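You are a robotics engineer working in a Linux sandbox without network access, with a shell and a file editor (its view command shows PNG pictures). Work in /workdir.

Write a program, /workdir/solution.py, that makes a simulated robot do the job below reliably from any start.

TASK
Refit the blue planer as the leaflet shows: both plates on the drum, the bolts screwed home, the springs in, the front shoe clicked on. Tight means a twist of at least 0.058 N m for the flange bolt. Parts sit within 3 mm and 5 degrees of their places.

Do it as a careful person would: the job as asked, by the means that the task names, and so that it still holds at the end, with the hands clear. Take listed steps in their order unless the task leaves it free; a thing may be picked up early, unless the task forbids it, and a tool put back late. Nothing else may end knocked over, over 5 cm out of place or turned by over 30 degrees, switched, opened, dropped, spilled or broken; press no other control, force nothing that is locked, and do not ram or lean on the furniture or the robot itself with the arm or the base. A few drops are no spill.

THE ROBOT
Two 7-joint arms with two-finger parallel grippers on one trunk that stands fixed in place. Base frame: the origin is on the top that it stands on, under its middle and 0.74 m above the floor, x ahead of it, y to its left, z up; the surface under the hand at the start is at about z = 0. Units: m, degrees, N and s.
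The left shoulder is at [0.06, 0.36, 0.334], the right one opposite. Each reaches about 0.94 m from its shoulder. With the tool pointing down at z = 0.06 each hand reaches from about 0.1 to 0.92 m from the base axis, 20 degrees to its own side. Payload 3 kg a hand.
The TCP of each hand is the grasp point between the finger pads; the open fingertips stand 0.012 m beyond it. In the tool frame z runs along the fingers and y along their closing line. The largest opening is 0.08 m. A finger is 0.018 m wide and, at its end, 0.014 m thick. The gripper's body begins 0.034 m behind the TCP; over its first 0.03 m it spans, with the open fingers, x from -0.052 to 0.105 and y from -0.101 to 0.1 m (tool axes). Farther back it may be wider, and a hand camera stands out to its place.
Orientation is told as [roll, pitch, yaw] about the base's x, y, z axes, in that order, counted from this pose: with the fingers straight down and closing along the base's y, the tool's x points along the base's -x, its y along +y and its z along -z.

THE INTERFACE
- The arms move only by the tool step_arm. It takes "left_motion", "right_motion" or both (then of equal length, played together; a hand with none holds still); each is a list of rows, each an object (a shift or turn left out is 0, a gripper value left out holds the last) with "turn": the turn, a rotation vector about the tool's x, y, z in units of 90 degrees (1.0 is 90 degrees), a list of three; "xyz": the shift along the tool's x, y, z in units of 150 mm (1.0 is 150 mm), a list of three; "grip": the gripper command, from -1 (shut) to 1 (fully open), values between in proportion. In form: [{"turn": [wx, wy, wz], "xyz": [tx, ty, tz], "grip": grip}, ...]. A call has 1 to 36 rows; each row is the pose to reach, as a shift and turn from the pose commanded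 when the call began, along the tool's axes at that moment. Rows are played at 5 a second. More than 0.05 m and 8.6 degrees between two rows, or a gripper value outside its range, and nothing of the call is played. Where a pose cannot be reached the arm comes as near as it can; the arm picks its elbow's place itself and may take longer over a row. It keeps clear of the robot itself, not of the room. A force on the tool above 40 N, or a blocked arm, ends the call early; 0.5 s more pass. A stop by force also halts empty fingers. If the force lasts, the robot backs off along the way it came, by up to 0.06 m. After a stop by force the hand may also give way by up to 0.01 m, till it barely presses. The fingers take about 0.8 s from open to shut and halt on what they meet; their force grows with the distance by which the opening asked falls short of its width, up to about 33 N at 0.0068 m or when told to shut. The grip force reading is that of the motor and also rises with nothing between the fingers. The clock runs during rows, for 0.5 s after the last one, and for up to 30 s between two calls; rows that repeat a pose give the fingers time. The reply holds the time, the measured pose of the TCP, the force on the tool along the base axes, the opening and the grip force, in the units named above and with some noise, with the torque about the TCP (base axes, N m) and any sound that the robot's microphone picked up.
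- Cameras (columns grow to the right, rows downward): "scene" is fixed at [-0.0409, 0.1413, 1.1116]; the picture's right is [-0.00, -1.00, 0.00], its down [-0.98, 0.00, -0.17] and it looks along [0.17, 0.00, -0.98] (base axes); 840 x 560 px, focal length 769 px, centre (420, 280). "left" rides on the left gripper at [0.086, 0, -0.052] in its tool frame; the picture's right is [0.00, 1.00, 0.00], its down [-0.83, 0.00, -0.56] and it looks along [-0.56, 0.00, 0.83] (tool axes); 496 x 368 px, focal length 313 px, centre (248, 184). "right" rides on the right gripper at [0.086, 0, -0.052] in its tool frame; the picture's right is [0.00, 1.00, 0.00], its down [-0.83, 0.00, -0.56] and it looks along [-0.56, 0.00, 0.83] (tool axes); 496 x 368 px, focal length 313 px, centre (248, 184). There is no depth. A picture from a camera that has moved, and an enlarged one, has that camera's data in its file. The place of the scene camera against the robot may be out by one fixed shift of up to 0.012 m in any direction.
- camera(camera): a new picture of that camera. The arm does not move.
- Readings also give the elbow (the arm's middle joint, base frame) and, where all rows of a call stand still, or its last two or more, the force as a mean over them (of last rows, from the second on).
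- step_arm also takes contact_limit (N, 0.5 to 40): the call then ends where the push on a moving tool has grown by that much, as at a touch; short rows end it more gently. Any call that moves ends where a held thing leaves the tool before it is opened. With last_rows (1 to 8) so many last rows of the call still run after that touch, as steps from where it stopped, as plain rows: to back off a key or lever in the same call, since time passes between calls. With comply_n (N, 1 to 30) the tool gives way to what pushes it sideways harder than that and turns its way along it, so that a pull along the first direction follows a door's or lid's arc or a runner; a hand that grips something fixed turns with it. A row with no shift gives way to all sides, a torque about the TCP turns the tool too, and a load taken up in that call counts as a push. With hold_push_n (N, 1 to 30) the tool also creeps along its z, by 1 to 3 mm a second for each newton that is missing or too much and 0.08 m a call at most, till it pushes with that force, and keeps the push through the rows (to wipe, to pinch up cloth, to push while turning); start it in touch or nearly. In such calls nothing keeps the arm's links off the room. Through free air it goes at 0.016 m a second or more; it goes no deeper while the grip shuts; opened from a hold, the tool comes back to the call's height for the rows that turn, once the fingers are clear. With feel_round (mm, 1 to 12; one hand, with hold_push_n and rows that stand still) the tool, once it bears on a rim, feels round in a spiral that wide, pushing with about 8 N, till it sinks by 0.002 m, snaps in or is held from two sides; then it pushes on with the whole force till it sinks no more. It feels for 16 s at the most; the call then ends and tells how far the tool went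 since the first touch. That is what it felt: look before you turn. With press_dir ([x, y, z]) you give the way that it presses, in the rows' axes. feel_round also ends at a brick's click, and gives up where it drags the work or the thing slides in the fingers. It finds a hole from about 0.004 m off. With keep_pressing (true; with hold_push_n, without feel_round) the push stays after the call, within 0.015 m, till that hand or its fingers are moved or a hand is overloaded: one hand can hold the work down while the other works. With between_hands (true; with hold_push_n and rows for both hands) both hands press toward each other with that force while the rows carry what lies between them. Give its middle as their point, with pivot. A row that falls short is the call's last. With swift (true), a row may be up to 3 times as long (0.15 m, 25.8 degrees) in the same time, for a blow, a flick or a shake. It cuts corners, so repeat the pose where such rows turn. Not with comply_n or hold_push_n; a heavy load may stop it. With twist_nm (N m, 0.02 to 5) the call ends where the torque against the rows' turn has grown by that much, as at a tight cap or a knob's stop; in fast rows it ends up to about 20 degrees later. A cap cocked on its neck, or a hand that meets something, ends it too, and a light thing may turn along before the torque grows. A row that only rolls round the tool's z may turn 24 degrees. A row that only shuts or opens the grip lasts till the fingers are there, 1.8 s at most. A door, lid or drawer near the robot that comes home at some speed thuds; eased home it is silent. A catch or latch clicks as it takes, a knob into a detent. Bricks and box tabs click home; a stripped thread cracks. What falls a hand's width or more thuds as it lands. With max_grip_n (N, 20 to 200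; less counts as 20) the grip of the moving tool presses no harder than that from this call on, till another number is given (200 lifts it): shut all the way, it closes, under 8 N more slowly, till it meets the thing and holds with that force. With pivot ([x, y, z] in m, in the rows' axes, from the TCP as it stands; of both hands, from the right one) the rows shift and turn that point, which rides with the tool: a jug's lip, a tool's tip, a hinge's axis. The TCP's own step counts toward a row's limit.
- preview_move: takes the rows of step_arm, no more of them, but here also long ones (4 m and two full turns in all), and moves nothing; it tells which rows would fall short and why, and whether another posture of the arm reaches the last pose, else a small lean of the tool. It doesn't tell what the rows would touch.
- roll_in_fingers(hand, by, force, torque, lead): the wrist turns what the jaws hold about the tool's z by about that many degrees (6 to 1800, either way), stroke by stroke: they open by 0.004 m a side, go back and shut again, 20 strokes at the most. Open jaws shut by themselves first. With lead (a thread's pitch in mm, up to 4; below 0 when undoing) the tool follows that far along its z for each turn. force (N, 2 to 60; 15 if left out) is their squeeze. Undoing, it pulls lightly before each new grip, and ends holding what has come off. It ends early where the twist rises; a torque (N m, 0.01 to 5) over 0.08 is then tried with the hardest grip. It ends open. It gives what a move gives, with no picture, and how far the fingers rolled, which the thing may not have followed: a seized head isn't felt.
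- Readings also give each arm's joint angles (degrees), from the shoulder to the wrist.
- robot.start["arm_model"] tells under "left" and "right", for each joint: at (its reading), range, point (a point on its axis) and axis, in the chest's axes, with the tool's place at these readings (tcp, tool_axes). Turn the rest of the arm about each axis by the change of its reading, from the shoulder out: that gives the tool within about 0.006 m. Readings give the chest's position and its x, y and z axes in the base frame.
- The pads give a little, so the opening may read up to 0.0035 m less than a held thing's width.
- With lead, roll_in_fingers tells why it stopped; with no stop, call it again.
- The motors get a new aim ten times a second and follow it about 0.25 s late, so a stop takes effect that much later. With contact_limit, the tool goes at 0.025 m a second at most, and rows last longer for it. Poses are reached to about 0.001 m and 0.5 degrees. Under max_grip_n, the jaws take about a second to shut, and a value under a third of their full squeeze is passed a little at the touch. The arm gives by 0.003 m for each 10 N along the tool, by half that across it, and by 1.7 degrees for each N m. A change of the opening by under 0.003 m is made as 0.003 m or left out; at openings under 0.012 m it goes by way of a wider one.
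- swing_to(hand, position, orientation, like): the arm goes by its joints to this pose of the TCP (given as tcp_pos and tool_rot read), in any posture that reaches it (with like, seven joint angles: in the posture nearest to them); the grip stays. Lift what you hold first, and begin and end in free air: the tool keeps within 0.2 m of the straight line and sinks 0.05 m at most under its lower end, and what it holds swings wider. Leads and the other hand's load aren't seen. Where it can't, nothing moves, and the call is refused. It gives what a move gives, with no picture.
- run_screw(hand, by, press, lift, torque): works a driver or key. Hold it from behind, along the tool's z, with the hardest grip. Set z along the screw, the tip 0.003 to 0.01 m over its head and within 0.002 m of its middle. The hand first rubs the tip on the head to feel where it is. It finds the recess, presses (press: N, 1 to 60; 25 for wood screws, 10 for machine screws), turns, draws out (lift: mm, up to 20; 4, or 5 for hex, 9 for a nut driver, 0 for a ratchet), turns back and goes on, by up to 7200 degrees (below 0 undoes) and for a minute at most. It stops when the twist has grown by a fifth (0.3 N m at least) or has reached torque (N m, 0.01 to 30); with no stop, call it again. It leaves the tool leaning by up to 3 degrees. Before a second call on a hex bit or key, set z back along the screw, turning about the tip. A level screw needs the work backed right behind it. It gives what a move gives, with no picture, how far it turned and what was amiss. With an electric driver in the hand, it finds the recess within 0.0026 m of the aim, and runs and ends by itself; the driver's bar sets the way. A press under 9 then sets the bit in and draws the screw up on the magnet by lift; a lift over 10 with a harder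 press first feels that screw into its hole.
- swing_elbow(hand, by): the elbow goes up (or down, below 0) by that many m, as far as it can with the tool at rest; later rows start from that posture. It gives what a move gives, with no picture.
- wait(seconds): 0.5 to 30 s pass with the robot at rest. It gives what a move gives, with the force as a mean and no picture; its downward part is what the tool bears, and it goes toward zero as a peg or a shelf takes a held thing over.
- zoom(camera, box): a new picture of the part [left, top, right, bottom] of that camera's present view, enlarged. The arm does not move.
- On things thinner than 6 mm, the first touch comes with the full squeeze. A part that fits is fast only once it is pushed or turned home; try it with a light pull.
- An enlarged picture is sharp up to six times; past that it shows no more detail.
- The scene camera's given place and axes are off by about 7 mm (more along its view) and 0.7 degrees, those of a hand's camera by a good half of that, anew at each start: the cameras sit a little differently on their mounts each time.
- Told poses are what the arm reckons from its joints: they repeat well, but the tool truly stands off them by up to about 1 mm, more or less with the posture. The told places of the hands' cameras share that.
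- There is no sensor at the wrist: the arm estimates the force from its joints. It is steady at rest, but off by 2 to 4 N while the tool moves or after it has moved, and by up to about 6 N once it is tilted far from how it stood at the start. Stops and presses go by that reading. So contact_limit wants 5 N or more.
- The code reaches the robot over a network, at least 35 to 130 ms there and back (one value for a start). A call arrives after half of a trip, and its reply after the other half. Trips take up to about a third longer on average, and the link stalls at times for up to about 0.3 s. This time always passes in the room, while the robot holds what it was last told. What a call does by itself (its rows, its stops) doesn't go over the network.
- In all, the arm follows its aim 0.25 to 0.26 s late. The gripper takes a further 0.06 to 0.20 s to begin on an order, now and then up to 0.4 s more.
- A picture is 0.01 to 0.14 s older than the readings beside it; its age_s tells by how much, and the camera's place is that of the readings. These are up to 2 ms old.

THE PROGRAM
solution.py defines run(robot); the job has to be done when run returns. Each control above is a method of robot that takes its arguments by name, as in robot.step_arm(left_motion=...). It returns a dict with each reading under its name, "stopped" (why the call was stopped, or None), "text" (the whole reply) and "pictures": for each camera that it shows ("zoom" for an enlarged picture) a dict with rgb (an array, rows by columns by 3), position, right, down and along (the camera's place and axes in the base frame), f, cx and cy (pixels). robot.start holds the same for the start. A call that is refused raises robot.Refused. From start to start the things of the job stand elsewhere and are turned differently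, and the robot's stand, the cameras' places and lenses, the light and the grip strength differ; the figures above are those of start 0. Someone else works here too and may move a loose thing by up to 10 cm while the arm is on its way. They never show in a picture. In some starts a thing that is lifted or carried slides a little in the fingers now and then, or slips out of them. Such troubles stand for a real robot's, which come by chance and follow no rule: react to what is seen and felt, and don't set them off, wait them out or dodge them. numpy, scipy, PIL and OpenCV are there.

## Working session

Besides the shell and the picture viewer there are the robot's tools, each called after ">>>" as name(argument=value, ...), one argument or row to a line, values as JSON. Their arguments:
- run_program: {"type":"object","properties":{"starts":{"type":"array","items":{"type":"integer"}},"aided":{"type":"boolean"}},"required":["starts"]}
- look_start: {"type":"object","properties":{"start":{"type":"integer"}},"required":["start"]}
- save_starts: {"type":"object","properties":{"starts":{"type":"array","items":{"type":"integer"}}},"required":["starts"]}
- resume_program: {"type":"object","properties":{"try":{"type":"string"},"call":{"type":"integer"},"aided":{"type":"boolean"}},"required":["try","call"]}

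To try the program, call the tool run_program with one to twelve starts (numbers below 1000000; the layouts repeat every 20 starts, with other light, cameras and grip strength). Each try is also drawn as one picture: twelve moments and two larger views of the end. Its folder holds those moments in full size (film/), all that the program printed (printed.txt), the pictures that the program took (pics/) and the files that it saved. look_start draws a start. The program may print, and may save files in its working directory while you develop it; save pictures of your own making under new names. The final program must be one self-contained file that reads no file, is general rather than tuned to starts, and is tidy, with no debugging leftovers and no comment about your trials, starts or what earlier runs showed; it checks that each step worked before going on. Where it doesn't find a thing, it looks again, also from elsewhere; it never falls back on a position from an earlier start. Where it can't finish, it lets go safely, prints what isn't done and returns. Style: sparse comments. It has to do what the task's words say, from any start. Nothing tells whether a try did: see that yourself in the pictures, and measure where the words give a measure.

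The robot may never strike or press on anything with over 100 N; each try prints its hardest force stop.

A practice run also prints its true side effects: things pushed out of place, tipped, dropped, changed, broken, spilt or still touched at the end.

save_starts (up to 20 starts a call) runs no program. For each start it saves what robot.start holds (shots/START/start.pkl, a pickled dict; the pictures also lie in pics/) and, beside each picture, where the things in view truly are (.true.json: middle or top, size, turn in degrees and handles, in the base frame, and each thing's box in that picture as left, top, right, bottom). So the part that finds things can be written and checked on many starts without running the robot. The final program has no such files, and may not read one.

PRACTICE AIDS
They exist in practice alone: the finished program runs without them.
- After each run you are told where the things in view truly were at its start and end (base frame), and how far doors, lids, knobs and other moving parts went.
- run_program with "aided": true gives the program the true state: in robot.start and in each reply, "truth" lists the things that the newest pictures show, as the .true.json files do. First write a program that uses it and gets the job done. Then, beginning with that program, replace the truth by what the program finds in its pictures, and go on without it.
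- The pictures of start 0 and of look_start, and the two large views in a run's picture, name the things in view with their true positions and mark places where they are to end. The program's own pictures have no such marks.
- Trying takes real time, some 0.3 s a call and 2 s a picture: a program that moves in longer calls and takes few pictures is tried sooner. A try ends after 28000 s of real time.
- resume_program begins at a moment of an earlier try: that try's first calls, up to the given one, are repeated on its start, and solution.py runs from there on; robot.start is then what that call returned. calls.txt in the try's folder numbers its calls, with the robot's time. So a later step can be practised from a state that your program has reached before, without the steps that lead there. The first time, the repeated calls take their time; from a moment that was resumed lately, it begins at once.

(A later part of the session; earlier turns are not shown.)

```bash
cd /workdir && cat src/01_math.py src/02*.py src/03*.py
```

```text
"""Refit the planer: two plates, three bolts, two springs and the front shoe.

Lengths are in mm, angles in degrees, poses are 4x4 matrices. The planer's frame has its origin
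at the drum's middle hole, x along the row of holes and y toward the rear sole.
"""
import math
from contextlib import suppress
from itertools import islice, product

import cv2
import numpy as np
from scipy.optimize import least_squares
from scipy.spatial import ConvexHull
from scipy.spatial.transform import Rotation

UP = np.array([0.0, 0.0, 1.0])


class Trouble(Exception):
    """A step did not work."""


class NoWay(Trouble):
    """The arm cannot get to a pose."""


# ---------------------------------------------------------------- poses

def twist(v):
    T = np.eye(4)
    T[:3, :3] = cv2.Rodrigues(np.radians(np.asarray(v[3:6], float)))[0]
    T[:3, 3] = v[:3]
    return T


def untwist(T):
    return np.r_[T[:3, 3], Rotation.from_matrix(T[:3, :3]).as_rotvec(degrees=True)]


def at(x=0.0, y=0.0, z=0.0):
    return twist([x, y, z, 0, 0, 0])


def rx(a):
    return twist([0, 0, 0, a, 0, 0])


def ry(a):
    return twist([0, 0, 0, 0, a, 0])


def rz(a):
    return twist([0, 0, 0, 0, 0, a])


def pose(axes, metres):
    T = at(*np.array(metres) * 1000)
    T[:3, :3] = Rotation.from_matrix(np.array(axes).T).as_matrix()
    return T


def inv(T):
    out = np.eye(4)
    out[:3, :3] = T[:3, :3].T
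    out[:3, 3] = -T[:3, :3].T @ T[:3, 3]
    return out


def carry(T, points):
    return np.asarray(points, float) @ T[:3, :3].T + T[:3, 3]


def unit(v):
    return v / (np.linalg.norm(v, axis=-1, keepdims=True) + 1e-12)


def angle(a, b):
    return math.degrees(math.acos(np.clip(unit(a) @ unit(b), -1, 1)))


def heading(v):
    return math.degrees(math.atan2(v[1], v[0]))


def gap(A, B):
    v = untwist(inv(A) @ B)
    return np.linalg.norm(v[:3]), np.linalg.norm(v[3:])


def aligned(T, axis, direction):
    """T turned about its own origin by the least that lays one of its axes along a direction."""
    normal = np.cross(T[:3, axis], direction)
    out = twist(np.r_[0, 0, 0, unit(normal) * angle(T[:3, axis], direction)]) @ T
    out[:3, 3] = T[:3, 3]
    return out


def polyline(start, vias, length, turn):
    """Poses from the start through the vias, in steps of at most this length and turn."""
    path = []
    for A, B in zip([start, *vias], vias):
        v = untwist(inv(A) @ B)
        count = math.ceil(max(np.linalg.norm(v[:3]) / length, np.linalg.norm(v[3:]) / turn, 1e-6))
        path += [A @ twist(v * (i + 1) / count) for i in range(count)]
    return path


def raised(T, height):
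    return at(z=max(0.0, height - T[2, 3])) @ T


DOWN = ry(180)


# ---------------------------------------------------------------- shapes

def box(xs, ys, zs):
    return np.array(list(product(xs, ys, zs)), float)


def span(reach, step):
    return np.arange(-(reach // step), reach // step + 1) * step


def lathe(profile, x=0.0, y=0.0, sides=24):
    a = np.arange(sides) * 2 * np.pi / sides
    return np.vstack([np.c_[x + r * np.cos(a), y + r * np.sin(a), np.full(sides, z)] for r, z in profile])


def skin(solids, step):
    """Points about a step apart on the faces of convex solids."""
    points = list(solids)
    for solid in solids:
        for a, b, c in solid[ConvexHull(solid).simplices]:
            count = math.ceil(2 * max(map(np.linalg.norm, (a - b, b - c, c - a))) / step)
            u, v = np.indices((count + 1, count + 1)).reshape(2, -1, 1) / count
            points.append((a + u * (b - a) + v * (c - a))[(u + v).ravel() < 1.001])
    points = np.vstack(points)
    return points[np.unique((points / step).round(), axis=0, return_index=True)[1]]


class Shape:
    """Convex solids, with rings and lines on their faces; hidden solids only block the view.

    With a wire's radius, the lines are bright wires that run inside the hidden solids.
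    """

    def __init__(self, solids, rings=(), hidden=(), lines=(), step=1.5, wire=0.0):
        planes, rows, self.wire = [], [], wire
        for k, solid in enumerate([*solids, *hidden]):
            hull = ConvexHull(solid)
            planes.append(np.unique(hull.equations.round(5), axis=0))
            for i, j in product(range(len(hull.simplices) * (k < len(solids))), range(3)):
                n, m = hull.equations[i, :3], hull.equations[hull.neighbors[i, j], :3]
                if hull.neighbors[i, j] > i and n @ m < 0.9999:
                    rows += self.samples(*solid[np.delete(hull.simplices[i], j)], n, m, step)
        for a, b, *normals in lines:
            rows += self.samples(np.array(a, float), np.array(b, float), normals[0], normals[-1], step)
        for x, y, z, r, side in rings:
            for a in np.linspace(0, 2 * np.pi, max(20, int(12 * r / step)), endpoint=False):
                c, s = math.cos(a), math.sin(a)
                rows.append([x + r * c, y + r * s, z, -s, c, 0, 0, 0, side, 0, 0, side])
        self.points, self.tangents, self.n, self.m = np.split(np.array(rows).reshape(-1, 12), 4, axis=1)
        self.corners = np.vstack([*solids, *hidden] or [self.points])
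        self.planes = np.vstack(planes or [(0, 0, 0, 1)]).astype(np.float32)
        self.firsts = np.cumsum([0] + [len(p) for p in planes[:-1]])
        bend = (self.n * self.m).sum(1)
        self.sharp = (bend < 0.82) | (bend > 0.9999)

    @staticmethod
    def samples(a, b, n, m, step):
        count = max(1, round(np.linalg.norm(b - a) / step))
        return [np.r_[a + (b - a) * (i + 0.5) / count, unit(b - a), n, m] for i in range(count)]

    def heights(self, points):
        return self.planes[:, :3] @ points.T.astype(np.float32) + self.planes[:, 3:]

    def distance(self, points):
        return np.maximum.reduceat(self.heights(points), self.firsts).min(0)

    def hides(self, points, eye, grow=-0.15):
        height = self.heights(points)
        rate = self.heights(eye[None]) - height
        t = (grow - height) / np.where(np.abs(rate) < 1e-6, 1e-6, rate)
        enter = np.maximum.reduceat(np.where(rate <= -1e-6, t, 0), self.firsts)
        leave = np.minimum.reduceat(np.where(rate > -1e-6, t, 1), self.firsts)
        return (enter.clip(0) < leave.clip(None, 1)).any(0)

    def outline(self, T, blockers=()):
        """Visible edge points of the shape at T; T and the blockers' poses are in the camera's frame."""
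        eye = inv(T)[:3, 3]
        front = ((eye - self.points) * self.n).sum(1) > 0
        other = ((eye - self.points) * self.m).sum(1) > 0
        seen = np.flatnonzero((front != other) | (front & self.sharp))
        seen = seen[~self.hides(self.points[seen] + 1.3 * self.wire * unit(eye - self.points[seen]), eye)]
        for shape, B, grow in blockers:
            seen = seen[~shape.hides(carry(inv(B) @ T, self.points[seen]), inv(B)[:3, 3], grow)]
        return seen


# ---------------------------------------------------------------- what the things look like

BENCH = -152.0
HOLES = (-27.0, 0.0, 27.0)
POCKETS = ((-22.0, -56.0), (22.0, -56.0))
FRONT, SOLE = -4.7, 13.3

PLANER = Shape(
    [box((-38.9, 38.9), (-84.8, -28.0), (-16, FRONT)), box((-12.2, 12.2), (-27.8, -21.7), (-12, -3.1)),
     box((-40.5, 40.5), (25.9, 191.7), (5.7, SOLE))],
    [(x, 0, 0, 2.65, 1) for x in HOLES] + [(x, y, FRONT, 7.9, 1) for x, y in POCKETS]
    + [(x, y, SOLE, 6.0, 1) for x in (-22.5, 22.5) for y in (46.1, 161.3)],
    [box((-40, 40), (-20, 20), (-30, 0)), box((-50, -41), (-27, 130), (-60, 4)),
     box((41, 50), (-27, 40), (-60, 4))], step=2.5)


def finger_solids(side):
    tip = [(s * x, y, z) for x, z in ((8.8, -5.85), (8.8, 7), (7.4, 10.5), (3.8, 12))
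           for y in (0, 14.4) for s in (-1, 1)]
    stem = np.vstack([box((-9, 9), (8, 16), (-5.85,)), box((-11, 11), (4, 27), (-24, -36))])
    return [np.array(solid) * [1, side, 1] for solid in (tip, stem)]


PAD_LINES = np.array([((8.8, 0.5, -5.85), (8.8, 8.5, -5.85)), ((-8.8, 0.5, -5.85), (-8.8, 7, -5.85)),
                      ((8.8, 9.5, -4.5), (8.8, 9.5, 6.5)), ((8.8, 14.45, -4.5), (8.8, 14.4, 6.5)),
                      ((7.5, 1, 10.32), (7.5, 12, 10.32)), ((8, 0, -5.85), (3, 0, -5.85)),
                      ((-8, 0, -5.85), (-3, 0, -5.85))])
FINGERS = {s: Shape([], hidden=finger_solids(s)) for s in (-1, 1)}
PADS = {s: Shape([], lines=[(a, b, (1, 0, 0)) for a, b in PAD_LINES * [1, s, 1]], step=0.5) for s in (-1, 1)}
MOUNT = at(86.4, 0, -52.1) @ ry(-34.25) @ rz(90)


# What stands round the drum: x from, to, y from, to, and the top.
FIXTURES = np.array([
    (-3000, 3000, -3000, 3000, BENCH),
    (-164, -100, 95, 277, -146), (-158.5, -106, 114, 156, -128.2), (-165, -101, 182, 194, -132),
    (-165, -101, 234, 246, -132), (-168.5, -97, -133, 3.6, -146), (-166.4, -99, -108.8, -68.8, -119.5),
    (-166, -99, -44.7, -16.6, -142.5), (-84, 84, -101, 225, -133.5), (-57, 57, -73, -39, -23),
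    (-38.9, 38.9, -84.8, -28, FRONT), (-41, 41, -28, -20, -3.1), (-41, 41, -20, 26, 0),
    (-40.5, 40.5, 25.9, 191.7, SOLE), (-70, -41, -24, 127, 4), (41, 51, -23, 42, 4), (41, 75, 42, 125, 4),
    (-25, 25, 190, 228, -10)])
STATION = Shape([], hidden=[box(b[:2], b[2:4], (b[4] - 30, b[4])) for b in FIXTURES[1:]])


class Kind:
    """A sort of part. Its origin is the middle of its top; it is gripped across y, depth mm deep."""

    def __init__(self, name, shape, symmetry, height, width, depth, grain, least, rests, tray):
        self.name, self.shape, self.symmetry, self.height, self.width = name, shape, symmetry, height, width
        self.depth, self.grain, self.least, self.tray = depth, grain, least, np.array([-133, tray, -140])
        self.middle = np.array([0, 0, -height / 2])
        self.radius = np.linalg.norm(shape.corners, axis=1).max()
        self.rests = [R @ at(*-self.middle) for R in rests]


def turned(R, stop, step):
    return [rz(a) @ R for a in np.arange(0, stop, step)]


def plate(name, width, height):
    holes = [(x, 0, 3.46) for x in HOLES] + [(x, 7, 2.25) for x in (-13.5, 13.5)]
    shape = Shape([box((-39.55, 39.55), (-width / 2, width / 2), (-height, 0))], [(x, y, 0, r, 1) for x, y, r in holes])
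    return Kind(name, shape, 360, height, width, height + 2, 2.5, 0.7, turned(np.eye(4), 360, 5), 185)


def bolt():
    recess = lathe([(3.4, 0)], sides=6)
    shape = Shape([lathe([(5.03, 0), (5.82, -0.62), (5.82, -5.8)], sides=6), lathe([(7, -6.15), (7, -7.03)], sides=20),
                   lathe([(2.95, -7.03), (2.95, -17.6)], sides=16)],
                  lines=[(a, b, UP) for a, b in zip(recess, np.roll(recess, 1, 0))], step=0.7)
    rests = turned(np.eye(4), 60, 10) + turned(ry(180), 60, 15) + turned(ry(102), 360, 12) + turned(ry(70), 360, 12)
    return Kind('bolt', shape, 60, 17.6, 10, 4.7, 1.3, 0.52, rests, 185)


def spring():
    a = np.radians(np.arange(61) * 30)
    wire = np.c_[6.1 * np.cos(a), -6.1 * np.sin(a), -0.9 - 3.04 * a / 2 / np.pi]
    rods = [np.vstack([carry(aligned(at(*p), 2, b - a), lathe([(0.9, 0)], sides=6)) for p in (a, b)])
            for a, b in zip(wire, wire[1:])]
    shape = Shape([], hidden=rods, lines=[(a, b, UP, -UP) for a, b in zip(wire, wire[1:])], step=1.1, wire=0.9)
    rests = turned(np.eye(4), 360, 60) + turned(ry(90), 180, 9)
    return Kind('spring', shape, 15, 17, 14, 7, 1.0, 0.36, rests, -55)


def shoe():
    shape = Shape([box((-40.45, 40.45), (-29, 29), (-8.3, 0))]
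                  + [lathe([(4, -8.3), (4, -29.3), (1.8, -33)], x, sides=12) for x in (-22, 22)],
                  lines=[((x, -29, 0), (x, 29, 0), UP) for x in (-2.2, 2.2)], step=2)
    rests = turned(np.eye(4), 180, 7.5) + turned(rx(46), 360, 7.5) + turned(rx(180), 180, 7.5)
    return Kind('front shoe', shape, 180, 33, 58, 6, 4.0, 0.5, rests, -55)


SETTING, CLAMP = plate('setting plate', 24.1, 2.3), plate('clamp plate', 27.1, 3.5)
PLATES = SETTING, CLAMP
BOLT, SPRING, SHOE = bolt(), spring(), shoe()
STACK = SETTING.height + CLAMP.height
BOLT_HOME, BOLT_TRAVEL = STACK + 7.03, 4.9
SEATS = ([(SETTING, at(z=SETTING.height)), (CLAMP, at(z=STACK))] + [(BOLT, at(x, 0, BOLT_HOME)) for x in (-27, 27, 0)]
         + [(SPRING, at(x, y, 3.5)) for x, y in POCKETS] + [(SHOE, at(0, -56, 13.5))])


class Thing:
    def __init__(self, kind, pose, views=()):
        self.kind, self.pose, self.views, self.seated = kind, pose, list(views), False

    @property
    def middle(self):
        return carry(self.pose, self.kind.middle)

    @property
    def corners(self):
        return carry(self.pose, self.kind.shape.corners)

    @property
    def tilt(self):
        return angle(self.pose[:3, 2], UP)
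# ---------------------------------------------------------------- model fitting

class View:
    """A hand camera's picture, with the camera's told pose and the opening at that moment."""

    def __init__(self, picture, hand, told, opening):
        self.rgb, self.hand, self.told, self.opening = picture['rgb'], hand, told, opening
        self.f = float(picture['f'])
        self.centre = np.array([picture['cx'], picture['cy']], float) - 0.5
        self.size = np.array(self.rgb.shape[1::-1])
        self.tone = np.log(self.rgb.astype(np.float32) + 20)
        self.tensors, self.fields, self.ridges = {}, {}, {}

    @property
    def tool(self):
        return self.told @ inv(self.hand.told_mount)

    @property
    def camera(self):
        return self.tool @ self.hand.mount

    def project(self, points):
        return self.centre + self.f * points[..., :2] / points[..., 2:].clip(1)

    def pixels(self, points):
        return self.project(carry(inv(self.camera), points))

    def inside(self, uv, margin=3):
        return ((uv > margin) & (uv < self.size - 1 - margin)).all(-1)

    def on_level(self, uv, z):
        ray = self.camera[:3, :3] @ np.r_[(uv - self.centre) / self.f, 1]
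        return self.camera[:3, 3] + ray * (z - self.camera[2, 3]) / ray[2]

    def measure(self, blur):
        soft = cv2.GaussianBlur(self.tone, (0, 0), blur)
        gx, gy = (cv2.Sobel(soft, cv2.CV_32F, i, 1 - i, scale=blur / 4) for i in (1, 0))
        return np.dstack([(gx * gx).sum(2), (gx * gy).sum(2), (gy * gy).sum(2)])

    def tensor(self, blur):
        if blur not in self.tensors:
            self.tensors[blur] = self.measure(blur)
        return self.tensors[blur]

    def field(self, blur):
        """Edge directions as doubled angles, of length near 1 on a clear edge."""
        if blur not in self.fields:
            J = self.tensor(blur)
            F = (J[..., 0] - J[..., 2]) + 2j * J[..., 1]
            F = F / (np.abs(F) + 0.08 ** 2)
            F[[0, -1]] = F[:, [0, -1]] = 0
            self.fields[blur] = F.astype(np.complex64)
        return self.fields[blur]

    def suited(self, shape, point):
        """The view in which this shape shows best when it is at that point."""
        if not shape.wire:
            return self
        blur = round(0.45 * shape.wire * self.f / carry(inv(self.camera), point)[2] * 2) / 2
        if blur not in self.ridges:
            self.ridges[blur] = Ridges(self, max(blur, 0.8))
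        return self.ridges[blur]

    def sample(self, image, uv):
        u, v = np.moveaxis((uv + 0.5).clip(0, self.size - 1).astype(int), -1, 0)
        return image[v, u]

    def agreement(self, shape, T, shifts, blockers, grain, most=120):
        """How well the outline lies on edges, to within grain mm, for each shift of T in the camera's frame."""
        seen, _, normal, depth = self.edges(shape, T, blockers, framed=False)
        if len(seen) < 6:
            return np.zeros(len(shifts))
        pick = np.linspace(0, len(seen) - 1, min(most, len(seen))).astype(int)
        blur = 0.9 * 1.5 ** max(0, round(math.log(0.5 * grain * self.f / np.median(depth) / 0.9, 1.5)))
        uv = self.project((carry(T, shape.points[seen[pick]]) + shifts[:, None]).astype(np.float32))
        wanted = (normal[pick, 0] - 1j * normal[pick, 1]) ** 2
        return (self.sample(self.field(blur), uv) @ wanted).real / len(pick)

    def slide(self, shape, T, blockers, reach):
        """The shift across the line of sight, of up to reach mm, that best lays the outline on edges."""
        steps = np.linspace(-reach, reach, 25)
        shifts = box(steps, steps, (0,))
        return shifts[self.agreement(shape, T, shifts, blockers, reach / 12, 240).argmax()]

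    def fingers(self, grow=0.6):
        T = inv(self.hand.mount)
        return [(FINGERS[s], T @ at(y=s * self.opening / 2), grow) for s in (-1, 1)]

    def strength(self, uv, normal, offsets, blur):
        """How strongly the picture changes across, and not along, each edge at these offsets."""
        grid = (uv[:, None] + offsets[None, :, None] * normal[:, None]).astype(np.float32)
        J = cv2.remap(self.tensor(blur), grid[..., 0], grid[..., 1], cv2.INTER_LINEAR)
        c, s = normal[:, :1], normal[:, 1:]
        across = c * c * J[..., 0] + 2 * c * s * J[..., 1] + s * s * J[..., 2]
        return np.sqrt((across - 2.5 * (J[..., 0] + J[..., 2] - across)).clip(0))

    def edges(self, shape, T, blockers, framed=True):
        seen = shape.outline(T, blockers)
        points = carry(T, shape.points[seen])
        uv = self.project(points)
        along = self.project(points + 0.1 * shape.tangents[seen] @ T[:3, :3].T) - uv
        keep = (self.inside(uv) | (not framed)) & (points[:, 2] > 20)
        keep &= np.linalg.norm(along, axis=1) > 0.025 * self.f / points[:, 2].clip(1)
        return seen[keep], uv[keep], unit(along[keep])[:, ::-1] * [1, -1], points[keep, 2]

    def match(self, shape, T, blockers, within):
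        """For each visible model point the likeliest edge within so many mm."""
        seen, uv, normal, depth = self.edges(shape, T, blockers)
        if len(seen) < 6:
            return None
        reach = max(2.0, within * self.f / np.median(depth))
        step = max(0.5, reach / 24)
        offsets = np.arange(-math.ceil(reach / step) - 1, math.ceil(reach / step) + 2) * step
        g = self.strength(uv, normal, offsets, 0.9 if reach < 12 else 1.6)
        mid = g[:, 1:-1]
        worth = mid ** 2 / (mid ** 2 + 0.08 ** 2) * (mid >= g[:, :-2]) * (mid > g[:, 2:])
        best = (worth * np.exp(-1.2 * (offsets[1:-1] / reach) ** 2)).argmax(1)
        row = np.arange(len(best))
        a, b, c = g[row, best], g[row, best + 1], g[row, best + 2]
        shift = offsets[best + 1] + step * (0.5 * (a - c) / np.minimum(a - 2 * b + c, -1e-9)).clip(-1, 1)
        return shape.points[seen], uv + shift[:, None] * normal, normal, worth[row, best], reach

    def support(self, shape, T, blockers=(), slack=1.2):
        """The share of the visible outline that lies on an edge."""
        seen, uv, normal, _ = self.edges(shape, T, blockers)
        if len(seen) < 6:
            return 0.0
        g = self.strength(uv, normal, np.linspace(-slack, slack, 5), 0.9).max(1)
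        return float((g ** 2 / (g ** 2 + 0.08 ** 2)).sum() / max(len(seen), 0.4 * len(shape.outline(T))))


class Ridges(View):
    """The same picture, with thin bright lines in the place of edges."""

    def __init__(self, view, blur):
        vars(self).update(vars(view), tensors={}, fields={})
        soft = cv2.GaussianBlur(view.tone.mean(2), (0, 0), blur)
        xx, xy, yy = (-cv2.Sobel(soft, cv2.CV_32F, i, 2 - i, scale=blur ** 2 / 4) for i in (2, 1, 0))
        spread = np.hypot(xx - yy, 2 * xy) + 1e-9
        power = (xx + yy + spread).clip(0) ** 2 / spread / 12
        self.lines = np.dstack([spread + xx - yy, 2 * xy, spread - xx + yy]) * power[..., None]

    def measure(self, blur):
        return cv2.GaussianBlur(self.lines, (0, 0), blur)


def refine(terms, sigma, stages, x=None):
    """Fit parameters to edges. A term is (view, shape, parameters -> pose in the camera, blockers)."""
    sigma = np.asarray(sigma, float)
    x = np.zeros(len(sigma)) if x is None else np.array(x, float)
    for within in stages:
        found = [(view, place, view.match(shape, place(x), blockers, within))
                 for view, shape, place, blockers in terms]
        found = [f for f in found if f[2] is not None]

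        def misses(x):
            return [((view.project(carry(place(x), m[0])) - m[1]) * m[2]).sum(1) for view, place, m in found]

        for _ in range(3 if found else 0):
            now = misses(x)
            weight = np.concatenate([m[3] / (1 + (r / max(0.6, m[4] / 5)) ** 2) / max(1.0, m[4] / 4) ** 2
                                     * min(1.0, 120 / len(r)) for r, (_, _, m) in zip(now, found)])
            now = np.concatenate(now)
            J = np.array([np.concatenate(misses(x + d)) - now for d in np.eye(len(x)) * 1e-3]).T * 1e3
            x -= np.linalg.solve(J.T @ (J * weight[:, None]) + np.diag(sigma ** -2.0),
                                 J.T @ (weight * now) + x / sigma ** 2)
    return x


def blockers_in(view, others):
    return view.fingers() + [(shape, inv(view.camera) @ T, grow) for shape, T, grow in others]


def fit(shape, T, views, sigma, stages, others=(), slide=0.0):
    """The pose near T whose edges agree best with the views, and how well they do; the first view counts most."""
    terms, x, middle = [], np.zeros(4 + 2 * len(views)), carry(T, shape.corners.mean(0))
    for k, view in enumerate(views):
        view, seen = view.suited(shape, middle), inv(view.camera) @ T
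        blockers = blockers_in(view, others)
        shift = view.slide(shape, seen, blockers, slide) if slide else np.zeros(3)
        if k:
            x[4 + 2 * k:6 + 2 * k] = shift[:2] - view.camera[:3, :2].T @ T[:3, :3] @ x[:3]
        else:
            x[:3] = seen[:3, :3].T @ shift

        def place(x, k=k, seen=seen):
            return at(*x[4 + 2 * k:6 + 2 * k] if k else ()) @ seen @ twist(x)
        terms.append((view, shape, place, blockers))
    x = refine(terms, list(sigma) + [0.15] * (2 * len(views) - 2), stages, x)
    return T @ twist(x), float(np.mean([v.support(shape, place(x), b) for v, _, place, b in terms]))


def polish(kind, T, views, others):
    """A part's pose from a guess that is good to about its grain, and the fit as a share of a passable one."""
    g = kind.grain
    T, worth = fit(kind.shape, T, views, [g, g, g, 2, 2, 3], (0.7 * g, 0.4 * g, 0.25 * g), others, g)
    T, worth = fit(kind.shape, T, views, [g, g, g, 2, 2, 3], (0.25 * g, 0.15 * g), others, 0.7 * g)
    return T, worth / kind.least


def best_of(kind, views, poses, shifts, others):
    """The best pose of a part among these poses, each tried at these shifts."""
    suited, found = [view.suited(kind.shape, poses[0][:3, 3]) for view in views], []
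    for T in poses:
        worth = sum(v.agreement(kind.shape, inv(v.camera) @ T, shifts @ v.camera[:3, :3], v.fingers(), kind.grain, 90)
                    for v in suited)
        found.append((worth.max(), at(*shifts[worth.argmax()]) @ T))
    found.sort(key=lambda f: -f[0])
    return max((polish(kind, T, views, others) for _, T in found[:5]), key=lambda f: f[1])


def cover(view, points, grow):
    """A mask of the points' hull, grown by so many mm."""
    mask = np.zeros(view.rgb.shape[:2], np.uint8)
    hull = cv2.convexHull(view.pixels(points).clip(-9000, 9000).astype(np.int32))
    cv2.fillConvexPoly(mask, hull, 1)
    cv2.polylines(mask, [hull], True, 1, 1 + round(2 * grow * view.f / (view.camera[2, 3] - points[:, 2].mean())))
    return mask > 0


def unlike_wood(view):
    """Where a picture of the bench is greyer or yellower than its wood."""
    free = ~np.any([cover(view, box(b[:2], b[2:4], (-100, b[4])), 4) for b in FIXTURES if b[4] > -100], axis=0)
    soft = np.log(cv2.GaussianBlur(view.rgb.astype(np.float32), (0, 0), 1.2) + 3)
    warmth = soft[..., 0] - soft[..., 2]
    warmth -= np.median(warmth[free]) if free.any() else 0
    level = cv2.medianBlur((100 + 1000 * warmth.clip(-0.06, 0.08)).astype(np.uint8), 51) / 1000 - 0.1
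    return free & ((warmth < level - 0.1) | (warmth > 0.32))


def patches(view, mask):
    """Middle, length and outline of each patch that is large enough for a part, the largest first."""
    found = []
    for outline in cv2.findContours(mask.astype(np.uint8), cv2.RETR_EXTERNAL, cv2.CHAIN_APPROX_SIMPLE)[0]:
        outline = cv2.convexHull(outline)[:, 0]
        points = np.array([view.on_level(uv, -135)[:2] for uv in outline], np.float32)
        middle, sides, _ = cv2.minAreaRect(points)
        if max(sides) > 10.5 and min(sides) > 6:
            found.append((np.r_[middle, -135], max(sides), outline))
    return sorted(found, key=lambda f: -f[1])
```

```bash
cd /workdir && cat src/04*.py src/05*.py src/06*.py
```

```text
# ---------------------------------------------------------------- arm model

class Linkage:
    """Kinematics of one arm, and balls that enclose its links; base is the base frame's pose."""

    def __init__(self, start, side):
        model = start['arm_model'][side]
        chest = pose(start['chest axes'], start['chest position'])
        self.side, self.base = 1 if side == 'left' else -1, np.eye(4)
        self.zero, self.range = np.array(model['at'], float), np.array(model['range'], float)
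        self.points = carry(chest, np.array(model['point']) * 1000)
        self.axes = unit(np.array(model['axis']) @ chest[:3, :3].T)
        self.tool = chest @ pose(model['tool_axes'], model['tcp'])

    def frames(self, q):
        T, points, axes = self.base, np.empty((7, 3)), np.empty((7, 3))
        for i, (point, axis, turn) in enumerate(zip(self.points, self.axes, q - self.zero)):
            points[i], axes[i] = T[:3, :3] @ point + T[:3, 3], T[:3, :3] @ axis
            step = np.eye(4)
            step[:3, :3] = cv2.Rodrigues(axis * math.radians(turn))[0]
            step[:3, 3] = point - step[:3, :3] @ point
            T = T @ step
        return points, axes, T @ self.tool

    def solve(self, goal, q, rounds=40):
        """Joint angles near q that reach the goal, or None."""
        q = np.array(q, float)
        for _ in range(rounds):
            points, axes, T = self.frames(q)
            error = np.r_[(goal[:3, 3] - T[:3, 3]) / 400, cv2.Rodrigues(goal[:3, :3] @ T[:3, :3].T)[0].ravel()]
            size = np.linalg.norm(error)
            if size < 2e-3:
                return q
            J = np.vstack([np.cross(axes, T[:3, 3] - points).T / 400, axes.T])
            q += np.degrees(J.T @ np.linalg.solve(J @ J.T + 1e-3 * np.eye(6), error * min(1, 0.4 / size)))
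            q = q.clip(self.range[:, 0], self.range[:, 1])
        return None

    def postures(self, goal):
        """Postures with the elbow up or swung a little that reach the goal."""
        wrist = carry(inv(self.base) @ goal, [0, 0, -207]) - self.points[1]
        for swing in (0, 25, -25, 55, -55):
            q = np.array([-self.side * heading(wrist) - swing, 10, swing, 125, 0, 50, 0])
            _, axes, T = self.frames(q)
            roll = untwist(inv(T) @ aligned(goal, 2, T[:3, 2]))[5] * (axes[6] @ T[:3, 2])
            middle = self.range[6].mean()
            q[6] = np.clip((roll - middle + 180) % 360 - 180 + middle, *self.range[6])
            q = self.solve(goal, q)
            if q is not None:
                yield q

    def slack(self, q):
        """The way left to the nearest joint limit; the elbow's bend is the same in every posture and needs less."""
        return (np.minimum(q - self.range[:, 0], self.range[:, 1] - q) + [0, 0, 0, 7, 0, 0, 0]).min()

    def balls(self, q):
        """Rows of x, y, z, radius for the column with the upper arm, the forearm with the wrist, and the hand."""
        p, a, T = self.frames(q)
        foot = self.base @ at(*self.points[1, :2])
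        upper, fore, z = unit(p[2] - p[1]), a[4] * -self.side, T[:3, 2]
        column = [(carry(foot, [x, 0, h]), r) for x, h, r in ((0, 20, 78), (-70, 40, 92), (0, 100, 66), (0, 170, 60))]
        column += [(foot[:3, 3] + 245 * UP - 40 * a[1], 62), (p[1] + 68 * a[1], 64), (p[1] - 68 * a[1], 64),
                   (p[1] + 80 * upper + 40 * a[1], 62), (p[1] + 160 * upper, 60), (p[1] + 230 * upper, 60)]
        arm = [(p[3] + 50 * a[3], 62), (p[3] - 50 * a[3], 62)]
        arm += [(p[4] - t * fore - s * a[5], r) for t, s, r in (
            (320, 0, 62), (260, 0, 60), (200, 10, 58), (145, 55, 48), (95, 78, 44), (45, 84, 46), (0, 82, 52),
            (0, 40, 52), (0, 0, 52))]
        arm += [(p[6] - t * z, 49) for t in (145, 110, 75, 40)]
        arm += [(p[6] - 22 * z + 55 * unit(T[:3, 0] + self.side * T[:3, 1]), 30)]
        hand = [(carry(T, [0, y, -68]), 36) for y in (-72, -36, 0, 36, 72)]
        hand += [(carry(T, [90, 0, -65]), 22), (T[:3, 3], 25)]
        return [np.array([np.r_[c, r] for c, r in rows]) for rows in (column, arm, hand)]


# ---------------------------------------------------------------- one arm and its camera

class Hand:
    """Poses are in the base frame at first, and in the planer's frame once that is found."""

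    def __init__(self, robot, side):
        self.robot, self.side = robot, side
        self.linkage = Linkage(robot.start, side)
        picture = robot.start['pictures'][side]
        self.f, self.frame = picture['f'], np.array(picture['rgb'].shape[1::-1], float)
        self.mount, self.told_mount, self.offsets, self.calibrated = MOUNT, MOUNT, [], False
        self.bias = np.zeros(3)
        self.read(robot.start)
        self.aim = self.tool

    def rebase(self, planer):
        self.linkage.base, self.tool, self.aim = (inv(planer) @ T for T in (self.linkage.base, self.tool, self.aim))

    def read(self, reply):
        side, told = self.side, np.eye(4)
        told[:3, :3] = Rotation.from_euler('xyz', reply[side + '_tool_rot'], degrees=True).as_matrix()
        told[:3, 3] = np.array(reply[side + '_tcp_pos']) * 1000
        self.tool = at(*-self.bias) @ self.linkage.base @ told @ DOWN
        self.q = np.array(reply[side + '_joint angles'], float)
        self.opening, self.squeeze = reply[side + '_opening'] * 1000, reply[side + '_grip_force']
        self.force = np.array(reply[side + '_ft_force'], float)
        self.stopped, self.text = reply['stopped'], reply['text']

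    def rows(self, path, opening=None):
        grip = {} if opening is None else {'grip': float(np.clip(opening / 40 - 1, -1, 1))}
        steps = [untwist(inv(self.aim) @ T) for T in path]
        return {self.side + '_motion': [{'xyz': (v[:3] / 150).tolist(), 'turn': (v[3:] / 90).tolist(), **grip}
                                        for v in steps]}

    def play(self, path, opening=None, **options):
        """Run through the poses; True unless the call was stopped."""
        for i in range(0, len(path), 36):
            part = path[i:i + 36]
            self.read(self.robot.step_arm(**self.rows(part, opening), **options))
            self.aim = self.tool if self.stopped or 'hold_push_n' in options else part[-1]
            if self.stopped:
                return False
        return True

    def reaches(self, vias):
        return self.side + ' hand would fall short' not in self.robot.preview_move(**self.rows(vias))

    def has_posture(self, goal):
        reply = self.robot.preview_move(**self.rows([goal]))
        return self.side + ' hand would fall short' not in reply or 'another posture' in reply['text']

    def move(self, *vias, speed=150, opening=None):
        """Straight through free air, made good once if the arm ends off the goal."""
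        goal = vias[-1]
        for _ in range(2):
            if not self.play(polyline(self.aim, vias, speed / 5, 7.5) + [goal], opening):
                raise Trouble(f'the {self.side} arm was stopped: {self.stopped}')
            length, turn = gap(self.tool, goal)
            if length < 1.5 and turn < 0.8:
                return
            self.aim, vias = self.tool, [goal]
        if length > 4 or turn > 2:
            raise Trouble(f'the {self.side} arm fell short')

    def feel(self, goal, limit=6, speed=12):
        """Slowly toward the goal; True if something was touched on the way."""
        return not self.play(polyline(self.aim, [goal], speed / 5, 3) + [goal], contact_limit=limit)

    def feel_round(self, reach):
        """Press down lightly and feel round for a hole."""
        self.play([self.aim] * 2, hold_push_n=5, feel_round=reach, press_dir=(-self.aim[2, :3]).tolist())

    def grip(self, opening):
        self.play([self.aim] * 2, opening)

    def roll(self, by, torque):
        """One stroke on a screw's head; True if the torque was reached."""
        self.read(self.robot.roll_in_fingers(hand=self.side, by=by, force=15, torque=torque, lead=1))
        self.aim = self.tool
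        return 'torque asked' in (self.stopped or '')

    def swing(self, q):
        goal = self.linkage.frames(q)[2]
        told = inv(self.linkage.base) @ goal @ DOWN
        turn = Rotation.from_matrix(told[:3, :3]).as_euler('xyz', degrees=True)
        self.read(self.robot.swing_to(hand=self.side, position=(told[:3, 3] / 1000).tolist(),
                                      orientation=turn.tolist(), like=q.tolist()))
        self.aim = self.tool
        if self.stopped:
            raise Trouble(f'the {self.side} arm was stopped: {self.stopped}')

    def look(self, points=None, margin=0.0):
        """A picture, enlarged to the given points and a margin round them."""
        if points is None:
            picture = self.robot.camera(camera=self.side)['pictures'][self.side]
        else:
            seen = carry(inv(self.tool @ self.mount), np.atleast_2d(points))
            depth = seen[:, 2:].clip(30)
            uv = self.frame / 2 + self.f * seen[:, :2] / depth
            low, high = (uv - margin * self.f / depth).min(0), (uv + margin * self.f / depth).max(0)
            half = self.frame / 2 * np.clip(((high - low) / self.frame).max(), 1 / 6, 1)
            middle = np.clip((low + high) / 2, half, self.frame - half)
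            window = np.r_[middle - half, middle + half].round().astype(int).tolist()
            picture = self.robot.zoom(camera=self.side, box=window)['pictures']['zoom']
        told = self.linkage.base @ pose([picture[k] for k in ('right', 'down', 'along')], picture['position'])
        if not self.calibrated:
            self.offsets.append((inv(self.tool @ MOUNT) @ told)[2, 3])
            self.told_mount = MOUNT @ at(z=np.mean(self.offsets))
        view = View(picture, self, told, self.opening)
        if self.calibrated:
            # A picture's pose is steadier than the tool's reading.
            self.bias += 0.5 * (self.tool - view.tool)[:3, 3]
            self.aim = self.tool = view.tool
        return view


def facing(target, distance, yaw, pitch=34.25):
    """The tool's pose whose camera looks at the target; the default pitch looks straight down."""
    turn = rz(yaw) @ ry(pitch) @ DOWN @ MOUNT
    turn[:3, 3] = target - distance * turn[:3, 2]
    return turn @ inv(MOUNT)

# ---------------------------------------------------------------- finding the planer, setting the cameras right

def pad_terms(views, mount):
    return [(view, PADS[s], lambda x, s=s, view=view: inv(mount(x)) @ at(y=s * view.opening / 2), [])
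            for view in views for s in (-1, 1)]


def mount_from_fingers(view):
    """The camera's place on the hand, from one whole picture of the open fingers."""
    steps = np.arange(-14, 14.1, 0.7)
    shifts = box(steps, steps, steps[::2])
    worth = sum(view.agreement(pad, place(None), shifts, [], 1.0) for _, pad, place, _ in pad_terms([view], lambda _: MOUNT))
    mount = MOUNT @ at(*-shifts[worth.argmax()])
    return mount @ at(*refine(pad_terms([view], lambda x: mount @ at(*x)), [2, 2, 2], (1.0, 0.6)))


def find_planer(view):
    """The planer's pose in a picture from above, and how well it fits."""
    middle = view.on_level(view.centre, -BENCH)
    steps = np.arange(-330, 331, 7.0)
    spots = box(middle[0] + steps, middle[1] + steps, (-BENCH,))
    spots = spots[view.inside(view.pixels(spots))]
    C, found = inv(view.camera), []
    for yaw in range(0, 360, 5):
        worth = view.agreement(PLANER, C @ at(*middle) @ rz(yaw), (spots - middle) @ C[:3, :3].T, [], 7, 80)
        found.append((worth.max(), at(*spots[worth.argmax()]) @ rz(yaw)))
    found.sort(key=lambda f: -f[0])
    return max((fit(PLANER, T, [view], [5, 5, 5, 1e-3, 1e-3, 3], (7, 5, 3, 2)) for _, T in found[:6]), key=lambda f: f[1])


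def calibrate(hand, planer, finger_views, planer_views):
    """Set the hand's camera mount; give the planer's pose as this arm reckons it, and the worst fit."""
    start, terms, seen = hand.mount, [], []
    for k, view in enumerate(planer_views):
        T = inv(view.camera) @ planer
        T = view.camera @ at(*view.slide(PLANER, T, view.fingers(), 9)) @ T
        seen.append(inv(view.camera) @ fit(PLANER, T, [view], [3, 3, 6, 1, 1, 1], (2.5, 1.5, 0.8))[0])

        def place(x, k=k, view=view):
            return inv(view.tool @ twist(x[12 + 6 * k:18 + 6 * k]) @ start @ twist(x[:6])) @ planer @ twist(x[6:12])
        terms.append((view, PLANER, place, view.fingers()))
    sigma = np.array([1.5] * 3 + [0.5] * 3 + [10, 10, 10, 0.1, 0.1, 3] + ([0.25] * 3 + [0.08] * 3) * len(seen))
    pads = pad_terms(finger_views, lambda x: start @ twist(x[:6]))
    x = least_squares(lambda x: np.concatenate([2 * untwist(inv(t[2](x)) @ T) for t, T in zip(terms, seen)] + [
        x / sigma, 3 * (start @ twist(x[:6]) @ inv(start))[:3, 3]]), np.zeros(len(sigma))).x
    x = refine(terms + pads, sigma, (1.2, 0.8, 0.5, 0.5), x)
    hand.mount = start @ twist(x[:6])
    fingers = sorted(view.support(pad, place(x)) for view, pad, place, _ in pads)[-2:]
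    return planer @ twist(x[6:12]), min(fingers + [view.support(PLANER, place(x), b) for view, _, place, b in terms])
```

```bash
cd /workdir && cat src/07*.py src/08*.py
```

```text
# ---------------------------------------------------------------- moving about

# Left to the leaflets, the wall and the work at the next place.
KEEP_OUT = np.array([(100, 500, 30, 700, -50), (145, 500, 30, 700, 115), (145, 500, -900, -250, 115),
                     (320, 900, -900, 700, 500), (-190, 145, -900, -322, -85)])
POST = np.array([(0, 0, 20, 55), (60, 0, 60, 36)] + [(-0.16 * z, 0, z, 20) for z in range(80, 900, 30)], float)
BODY = skin([np.vstack([box((-17, 17), (-98, 98), (-34,)), box((-19, 19), (-101, 101), (-45,)),
                        box((-21, 21), (-100, 100), (-112,))]),
             box((-52, -20), (-17, 17), (-81, -43)), box((71, 107), (-14, 14), (-84, -46)),
             np.vstack([box((80,), (-5, 5), (-80, -68)), box((20,), (-5, 5), (-106, -94))])], 7)
TIPS = {side: skin(finger_solids(side), 2.5) for side in (-1, 1)}
HIGH, SWING_HEIGHT = 75, 200
PARKING = np.array([(0, -20, 0, 125, 0, 75, 0), (-70, -20, 0, 125, 0, 75, 0), (-155, 0, 0, 125, 0, 55, 0)], float)
WAYS = sorted(product(range(-150, 181, 30), (34.25, 17, 0, 50, -15)),
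              key=lambda way: abs(way[1] - 34.25) + 0.15 * abs(way[0]) + 0.3 * abs(way[1]))


def outside(points, blocks):
    """By how much each point lies beside and above each block."""
    x, y, z = points.T[:3, :, None]
    return np.array([np.maximum(blocks[:, 0] - x, x - blocks[:, 1]), np.maximum(blocks[:, 2] - y, y - blocks[:, 3]),
                     z - blocks[:, 4]])


def apart(a, b):
    return (np.linalg.norm(a[:, None, :3] - b[:, :3], axis=2) - a[:, 3:] - b[:, 3]).min()


def room(tool, opening, things=()):
    """The hand's clearance, up to 10 mm; its body counts as 4 mm larger than it is."""
    fingers = np.vstack([TIPS[s] + [0, s * opening / 2, 0] for s in (-1, 1)])
    blocks, least = np.vstack([FIXTURES, KEEP_OUT]), 10.0
    for points, extra in ((carry(tool, fingers), 0), (carry(tool, BODY), 4)):
        low, high = points.min(0) - 14, points.max(0) + 14
        near = blocks[(blocks[:, ::2][:, :2] < high[:2]).all(1) & (blocks[:, [1, 3, 4]] > low).all(1)]
        least = min(least, outside(points, near).max(0).min(initial=99) - extra)
        for thing in things:
            local = carry(inv(thing.pose), points)
            local = local[np.linalg.norm(local, axis=1) < thing.kind.radius + 14]
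            least = min(least, thing.kind.shape.distance(local).min(initial=99) - extra)
    return least


class Cell:
    """Both arms, of which one works while the other stands turned away."""

    def __init__(self, robot):
        self.robot, self.things = robot, []
        self.hands = {side: Hand(robot, side) for side in ('left', 'right')}
        self.hand, self.parked = None, set()

    def fits(self, q, slack=5):
        linkage = self.hand.linkage
        if q is None or linkage.slack(q) < slack:
            return False
        column, arm, hand = linkage.balls(q)
        other = next(h for h in self.hands.values() if h is not self.hand)
        others = np.vstack(other.linkage.balls(other.q))
        others[:, :3] = carry(linkage.base @ inv(other.linkage.base), others[:, :3])
        post, moving = np.c_[carry(linkage.base, POST[:, :3]), POST[:, 3]], np.vstack([arm, hand])
        free = np.linalg.norm(outside(arm, np.vstack([FIXTURES, KEEP_OUT])).clip(0), axis=0) - arm[:, 3:]
        return (free.min() > 5 and apart(moving, others) > 24 and apart(moving, post) > -4
                and apart(moving[7:], column) > 30)

    def follow(self, q, start, vias):
        """The posture in which a straight move through the vias would end, or None."""
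        for T in polyline(start, vias, 60, 20):
            q = self.hand.linkage.solve(T, q)
            if not self.fits(q):
                return None
        return q

    def postures(self, goal, then=()):
        """Postures high over the goal from which the arm gets down to it and on through further poses."""
        for q in self.hand.linkage.postures(goal):
            if self.fits(q, 10) and self.follow(q, goal, then) is not None:
                q = self.follow(q, goal, [raised(goal, SWING_HEIGHT)])
                if q is not None:
                    yield q

    def can_reach(self, goal, then=()):
        return next(self.postures(goal, then), None) is not None

    def travel(self, goal, then=(), opening=None):
        """Up, across and down to the goal, in a posture that also serves for the poses to follow."""
        hand = self.hand
        for height in (HIGH, SWING_HEIGHT):
            vias = [raised(hand.aim, height), raised(goal, height), goal]
            free = all(room(T, 80) > 9 for T in polyline(vias[0], vias[1:2], 40, 15))
            if free and self.follow(hand.q, hand.aim, [*vias, *then]) is not None and hand.reaches([*vias, *then]):
                return hand.move(*vias, opening=opening)
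        high = raised(goal, SWING_HEIGHT)
        if all(hand.has_posture(T) for T in (goal, high)):
            hand.move(raised(hand.aim, SWING_HEIGHT))
            for q, stops in product(islice(self.postures(goal, then), 2), ([], [PARKING[0]])):
                with suppress(self.robot.Refused):
                    for stop in (*stops, q):
                        hand.swing(stop)
                    if hand.reaches([high, goal, *then]):
                        return hand.move(high, goal, opening=opening)
        raise NoWay(f'the {hand.side} arm finds no way there')

    def use(self, side):
        """Turn the other arm away and bring this one out."""
        for hand in sorted(self.hands.values(), key=lambda h: h.side == side):
            if hand.side != side and hand.side not in self.parked:
                if hand is self.hand:
                    hand.move(raised(hand.aim, SWING_HEIGHT))
                for q in PARKING:
                    hand.swing(q)
                self.parked.add(hand.side)
            elif hand.side == side and side in self.parked:
                for q in PARKING[1::-1]:
                    hand.swing(q)
                self.parked.remove(side)
        self.hand = self.hands[side]

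    def view(self, target, margin, distance=180, unlike=(), ways=WAYS):
        """A picture of the target from the first yaw and pitch that is free and differs from earlier views."""
        for extra, (yaw, pitch) in product((0, 100), ways):
            goal = facing(target, distance + extra, yaw, pitch)
            eye = (goal @ MOUNT)[:3, 3]
            if (all(angle(eye - target, v.camera[:3, 3] - target) > 27 for v in unlike)
                    and outside(np.linspace(target, eye, 30)[4:], FIXTURES).max(0).min() > 2
                    and room(goal, 80, self.things) > 9 and self.can_reach(goal)):
                with suppress(NoWay):
                    self.travel(goal)
                    return self.hand.look(target, margin)
        raise NoWay('there is no way to look there')

    def bring_out(self, side):
        """Make this arm the working one, with its camera set right against the planer."""
        self.use(side)
        hand = self.hand
        if hand.calibrated:
            return
        hand.grip(80)
        known = [h for h in self.hands.values() if h.calibrated]
        if known:
            hand.rebase(inv(known[0].linkage.base))
        else:
            hand.rebase(self.seek_planer())
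        for attempt in range(3):
            self.travel(facing(np.array([-60, 60 * attempt, 0]), 380, 0))
            hand.mount = mount_from_fingers(hand.look())
            fingers = [hand.look(carry(hand.tool @ at(y=40 * s), PADS[s].points), 3) for s in (-1, 1)]
            aside = -80 * hand.linkage.side
            views = [self.view(np.array([0, -15, 0]), 62, 180 + 20 * attempt, ways=ways) for ways in (
                [(0, 34), (aside, 34)], [(0, 0), (aside / 2, 0)], [(aside, 10), (-aside, 10)])]
            planer, worth = calibrate(hand, np.eye(4), fingers, views)
            if worth > 0.4:
                hand.rebase(planer)
                hand.calibrated = True
                return
        raise Trouble(f'the {side} camera could not be set right')

    def seek_planer(self):
        hand = self.hand
        for x, y in ((300, 30), (380, -120), (380, 180), (520, 30)):
            q = next(hand.linkage.postures(facing(np.array([x, y, 0]), 550, 0)), None)
            if q is not None:
                hand.swing(q)
                view = hand.look()
                hand.mount = mount_from_fingers(view)
                planer, worth = find_planer(view)
                if worth > 0.45:
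                    return planer
        raise Trouble('the planer was not found')


# ---------------------------------------------------------------- finding the parts

def floors(point, within=0.0):
    """The heights of all that stands under a point."""
    return FIXTURES[outside(point[None], FIXTURES)[:2, 0].max(0) < within, 4]


def settled(kind, T, views):
    """A part that stands about upright is taken as upright; a spring's turns look alike, so the floor sets its height."""
    thing = Thing(kind, T, views)
    if thing.tilt < (8 if kind is SPRING else 2.5):
        T = aligned(T @ at(*kind.middle), 2, UP) @ at(*-kind.middle)
        rises = floors(thing.middle) + kind.height - T[2, 3]
        rises = rises[(rises > -4.5) & (rises < 2)] if kind is SPRING else ()
        thing.pose = at(z=min(rises, default=0)) @ T
    return thing


class Scout(Cell):
    """Keeps a list of the parts seen, and of the places on the bench not yet searched."""

    def __init__(self, robot):
        super().__init__(robot)
        self.unseen = None

    def forget(self):
        self.things, self.unseen = [thing for thing in self.things if thing.seated], None

    def others(self, but=None):
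        return [(STATION, np.eye(4), -1)] + [(t.kind.shape, t.pose, 0) for t in self.things if t is not but]

    def on_bench(self, points):
        blocks = np.vstack([FIXTURES[FIXTURES[:, 4] > -100], KEEP_OUT])
        feet = [(*hand.linkage.points[1, :2], 135) for hand in self.hands.values()] + [(15, 0, 60)]
        local = carry(inv(self.hand.linkage.base), points)
        return ((outside(points, blocks)[:2].max(0).min(1) > 0)
                & np.all([np.hypot(local[:, 0] - x, local[:, 1] - y) > r for x, y, r in feet], axis=0))

    def pair(self, spot, margin):
        first = self.view(spot, margin)
        return [first, self.view(spot, margin, unlike=[first])]

    def examine(self, eye, spot, length):
        """The part that a patch of this length, seen from the eye, turns out to be."""
        ray = (spot - eye) / (spot - eye)[2]
        spot = spot + ray * (max(floors(spot, 6).max() + 2, -138) - spot[2])
        views, found = self.pair(spot, min(length, 100) / 2 + 11), []
        for kind in (SPRING, BOLT) if length < 40 else (SETTING, CLAMP, SHOE):
            steps = span(max(4 + 2 * kind.grain, length / 2 - kind.radius / 2 - 20 * (length > 40)), kind.grain)
            shifts = box(steps, steps, span(14, kind.grain))
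            shifts += shifts[:, 2:] * (ray - UP)
            T, worth = best_of(kind, views, [at(*spot) @ R for R in kind.rests], shifts, self.others())
            found.append((worth, settled(kind, T, views)))
            if kind is SPRING and worth > 1:
                break
        worth, thing = max(found, key=lambda f: f[0])
        return thing if worth > 1 else None

    def scan(self, spot, follow=True):
        """Look at the bench round a spot and examine every patch that no known part explains."""
        view = self.view(spot, 90, 320)
        self.unseen = self.unseen[~view.inside(view.pixels(self.unseen), 30)]
        mask = unlike_wood(view)
        for _ in range(10):
            for thing in self.things:
                mask &= ~cover(view, thing.corners, 3)
            found = [f for f in patches(view, mask) if f[1] < 150 and self.on_bench(f[0][None])[0]]
            if not found:
                return
            middle, length, outline = found[0]
            known = len(self.things)
            with suppress(NoWay):
                if view.inside(outline, 1).all():
                    thing = self.examine(view.camera[:3, 3], middle, length)
                    if thing and all(np.linalg.norm(thing.middle - t.middle) > 8 for t in self.things):
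                        self.things.append(thing)
                elif follow:
                    self.scan(middle, False)
            if len(self.things) == known:
                mask &= cv2.fillConvexPoly(np.ones(mask.shape, np.uint8), outline, 0) > 0

    def seek(self, kind):
        """The loose parts of a kind; the bench is searched outward from their tray till there is one."""
        if self.unseen is None:
            spots = kind.tray + box(span(210, 30) + 30, span(480, 30), (0,))
            self.unseen = spots[self.on_bench(spots) & (np.abs(spots[:, 1] - 40) < 370)]
        while True:
            loose = [thing for thing in self.things if thing.kind is kind and not thing.seated]
            if loose:
                return loose
            if not len(self.unseen):
                raise Trouble(f'no {kind.name} was found')
            nearest = np.linalg.norm(self.unseen - kind.tray, axis=1).argmin()
            spot, self.unseen = self.unseen[nearest], np.delete(self.unseen, nearest, 0)
            with suppress(NoWay):
                self.scan(spot)

    def look_again(self, thing):
        """Make sure from where the hand is that the part has not moved, and sharpen its pose."""
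        kind = thing.kind
        view = self.hand.look(thing.corners, 6)
        T, worth = polish(kind, thing.pose, [view], self.others(thing))
        if worth < 0.75 or gap(T, thing.pose)[0] > 2.5 + kind.grain:
            raise Trouble(f'the {kind.name} is no longer where it was')
        T, _ = polish(kind, thing.pose, [view, *thing.views], self.others(thing))
        thing.pose = settled(kind, T, ()).pose

    def inspect(self, kind, seat):
        """The part that lies on or near this seat, if there is one."""
        views = self.pair(carry(seat, kind.middle / 2), min(kind.radius, 40) + 6)
        steps = span(3 * kind.grain, kind.grain)
        poses = [seat @ rz(a) for a in {BOLT: range(0, 60, 10), SPRING: range(0, 360, 60)}.get(kind, (0, 4, -4))]
        T, worth = best_of(kind, views, poses, box(steps, steps, span(5, kind.grain) + 3), self.others())
        return Thing(kind, T, views) if worth > 1 else None

    def register(self, hidden):
        """Take out what the arm's reckoning is off by in this posture."""
        view = self.hand.look(box((-42, 42), (-70, 50), (0,)))
        others = [(thing.kind.shape, thing.pose, 0.7) for thing in [*self.things, hidden]]
        T, worth = fit(PLANER, np.eye(4), [view], [0.3, 0.3, 0.1, 1e-3, 1e-3, 1e-3], (1.2, 0.7, 0.4), others)
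        if worth > 0.3 and np.linalg.norm(T[:3, 3]) < 1.5:
            self.hand.rebase(T)
```

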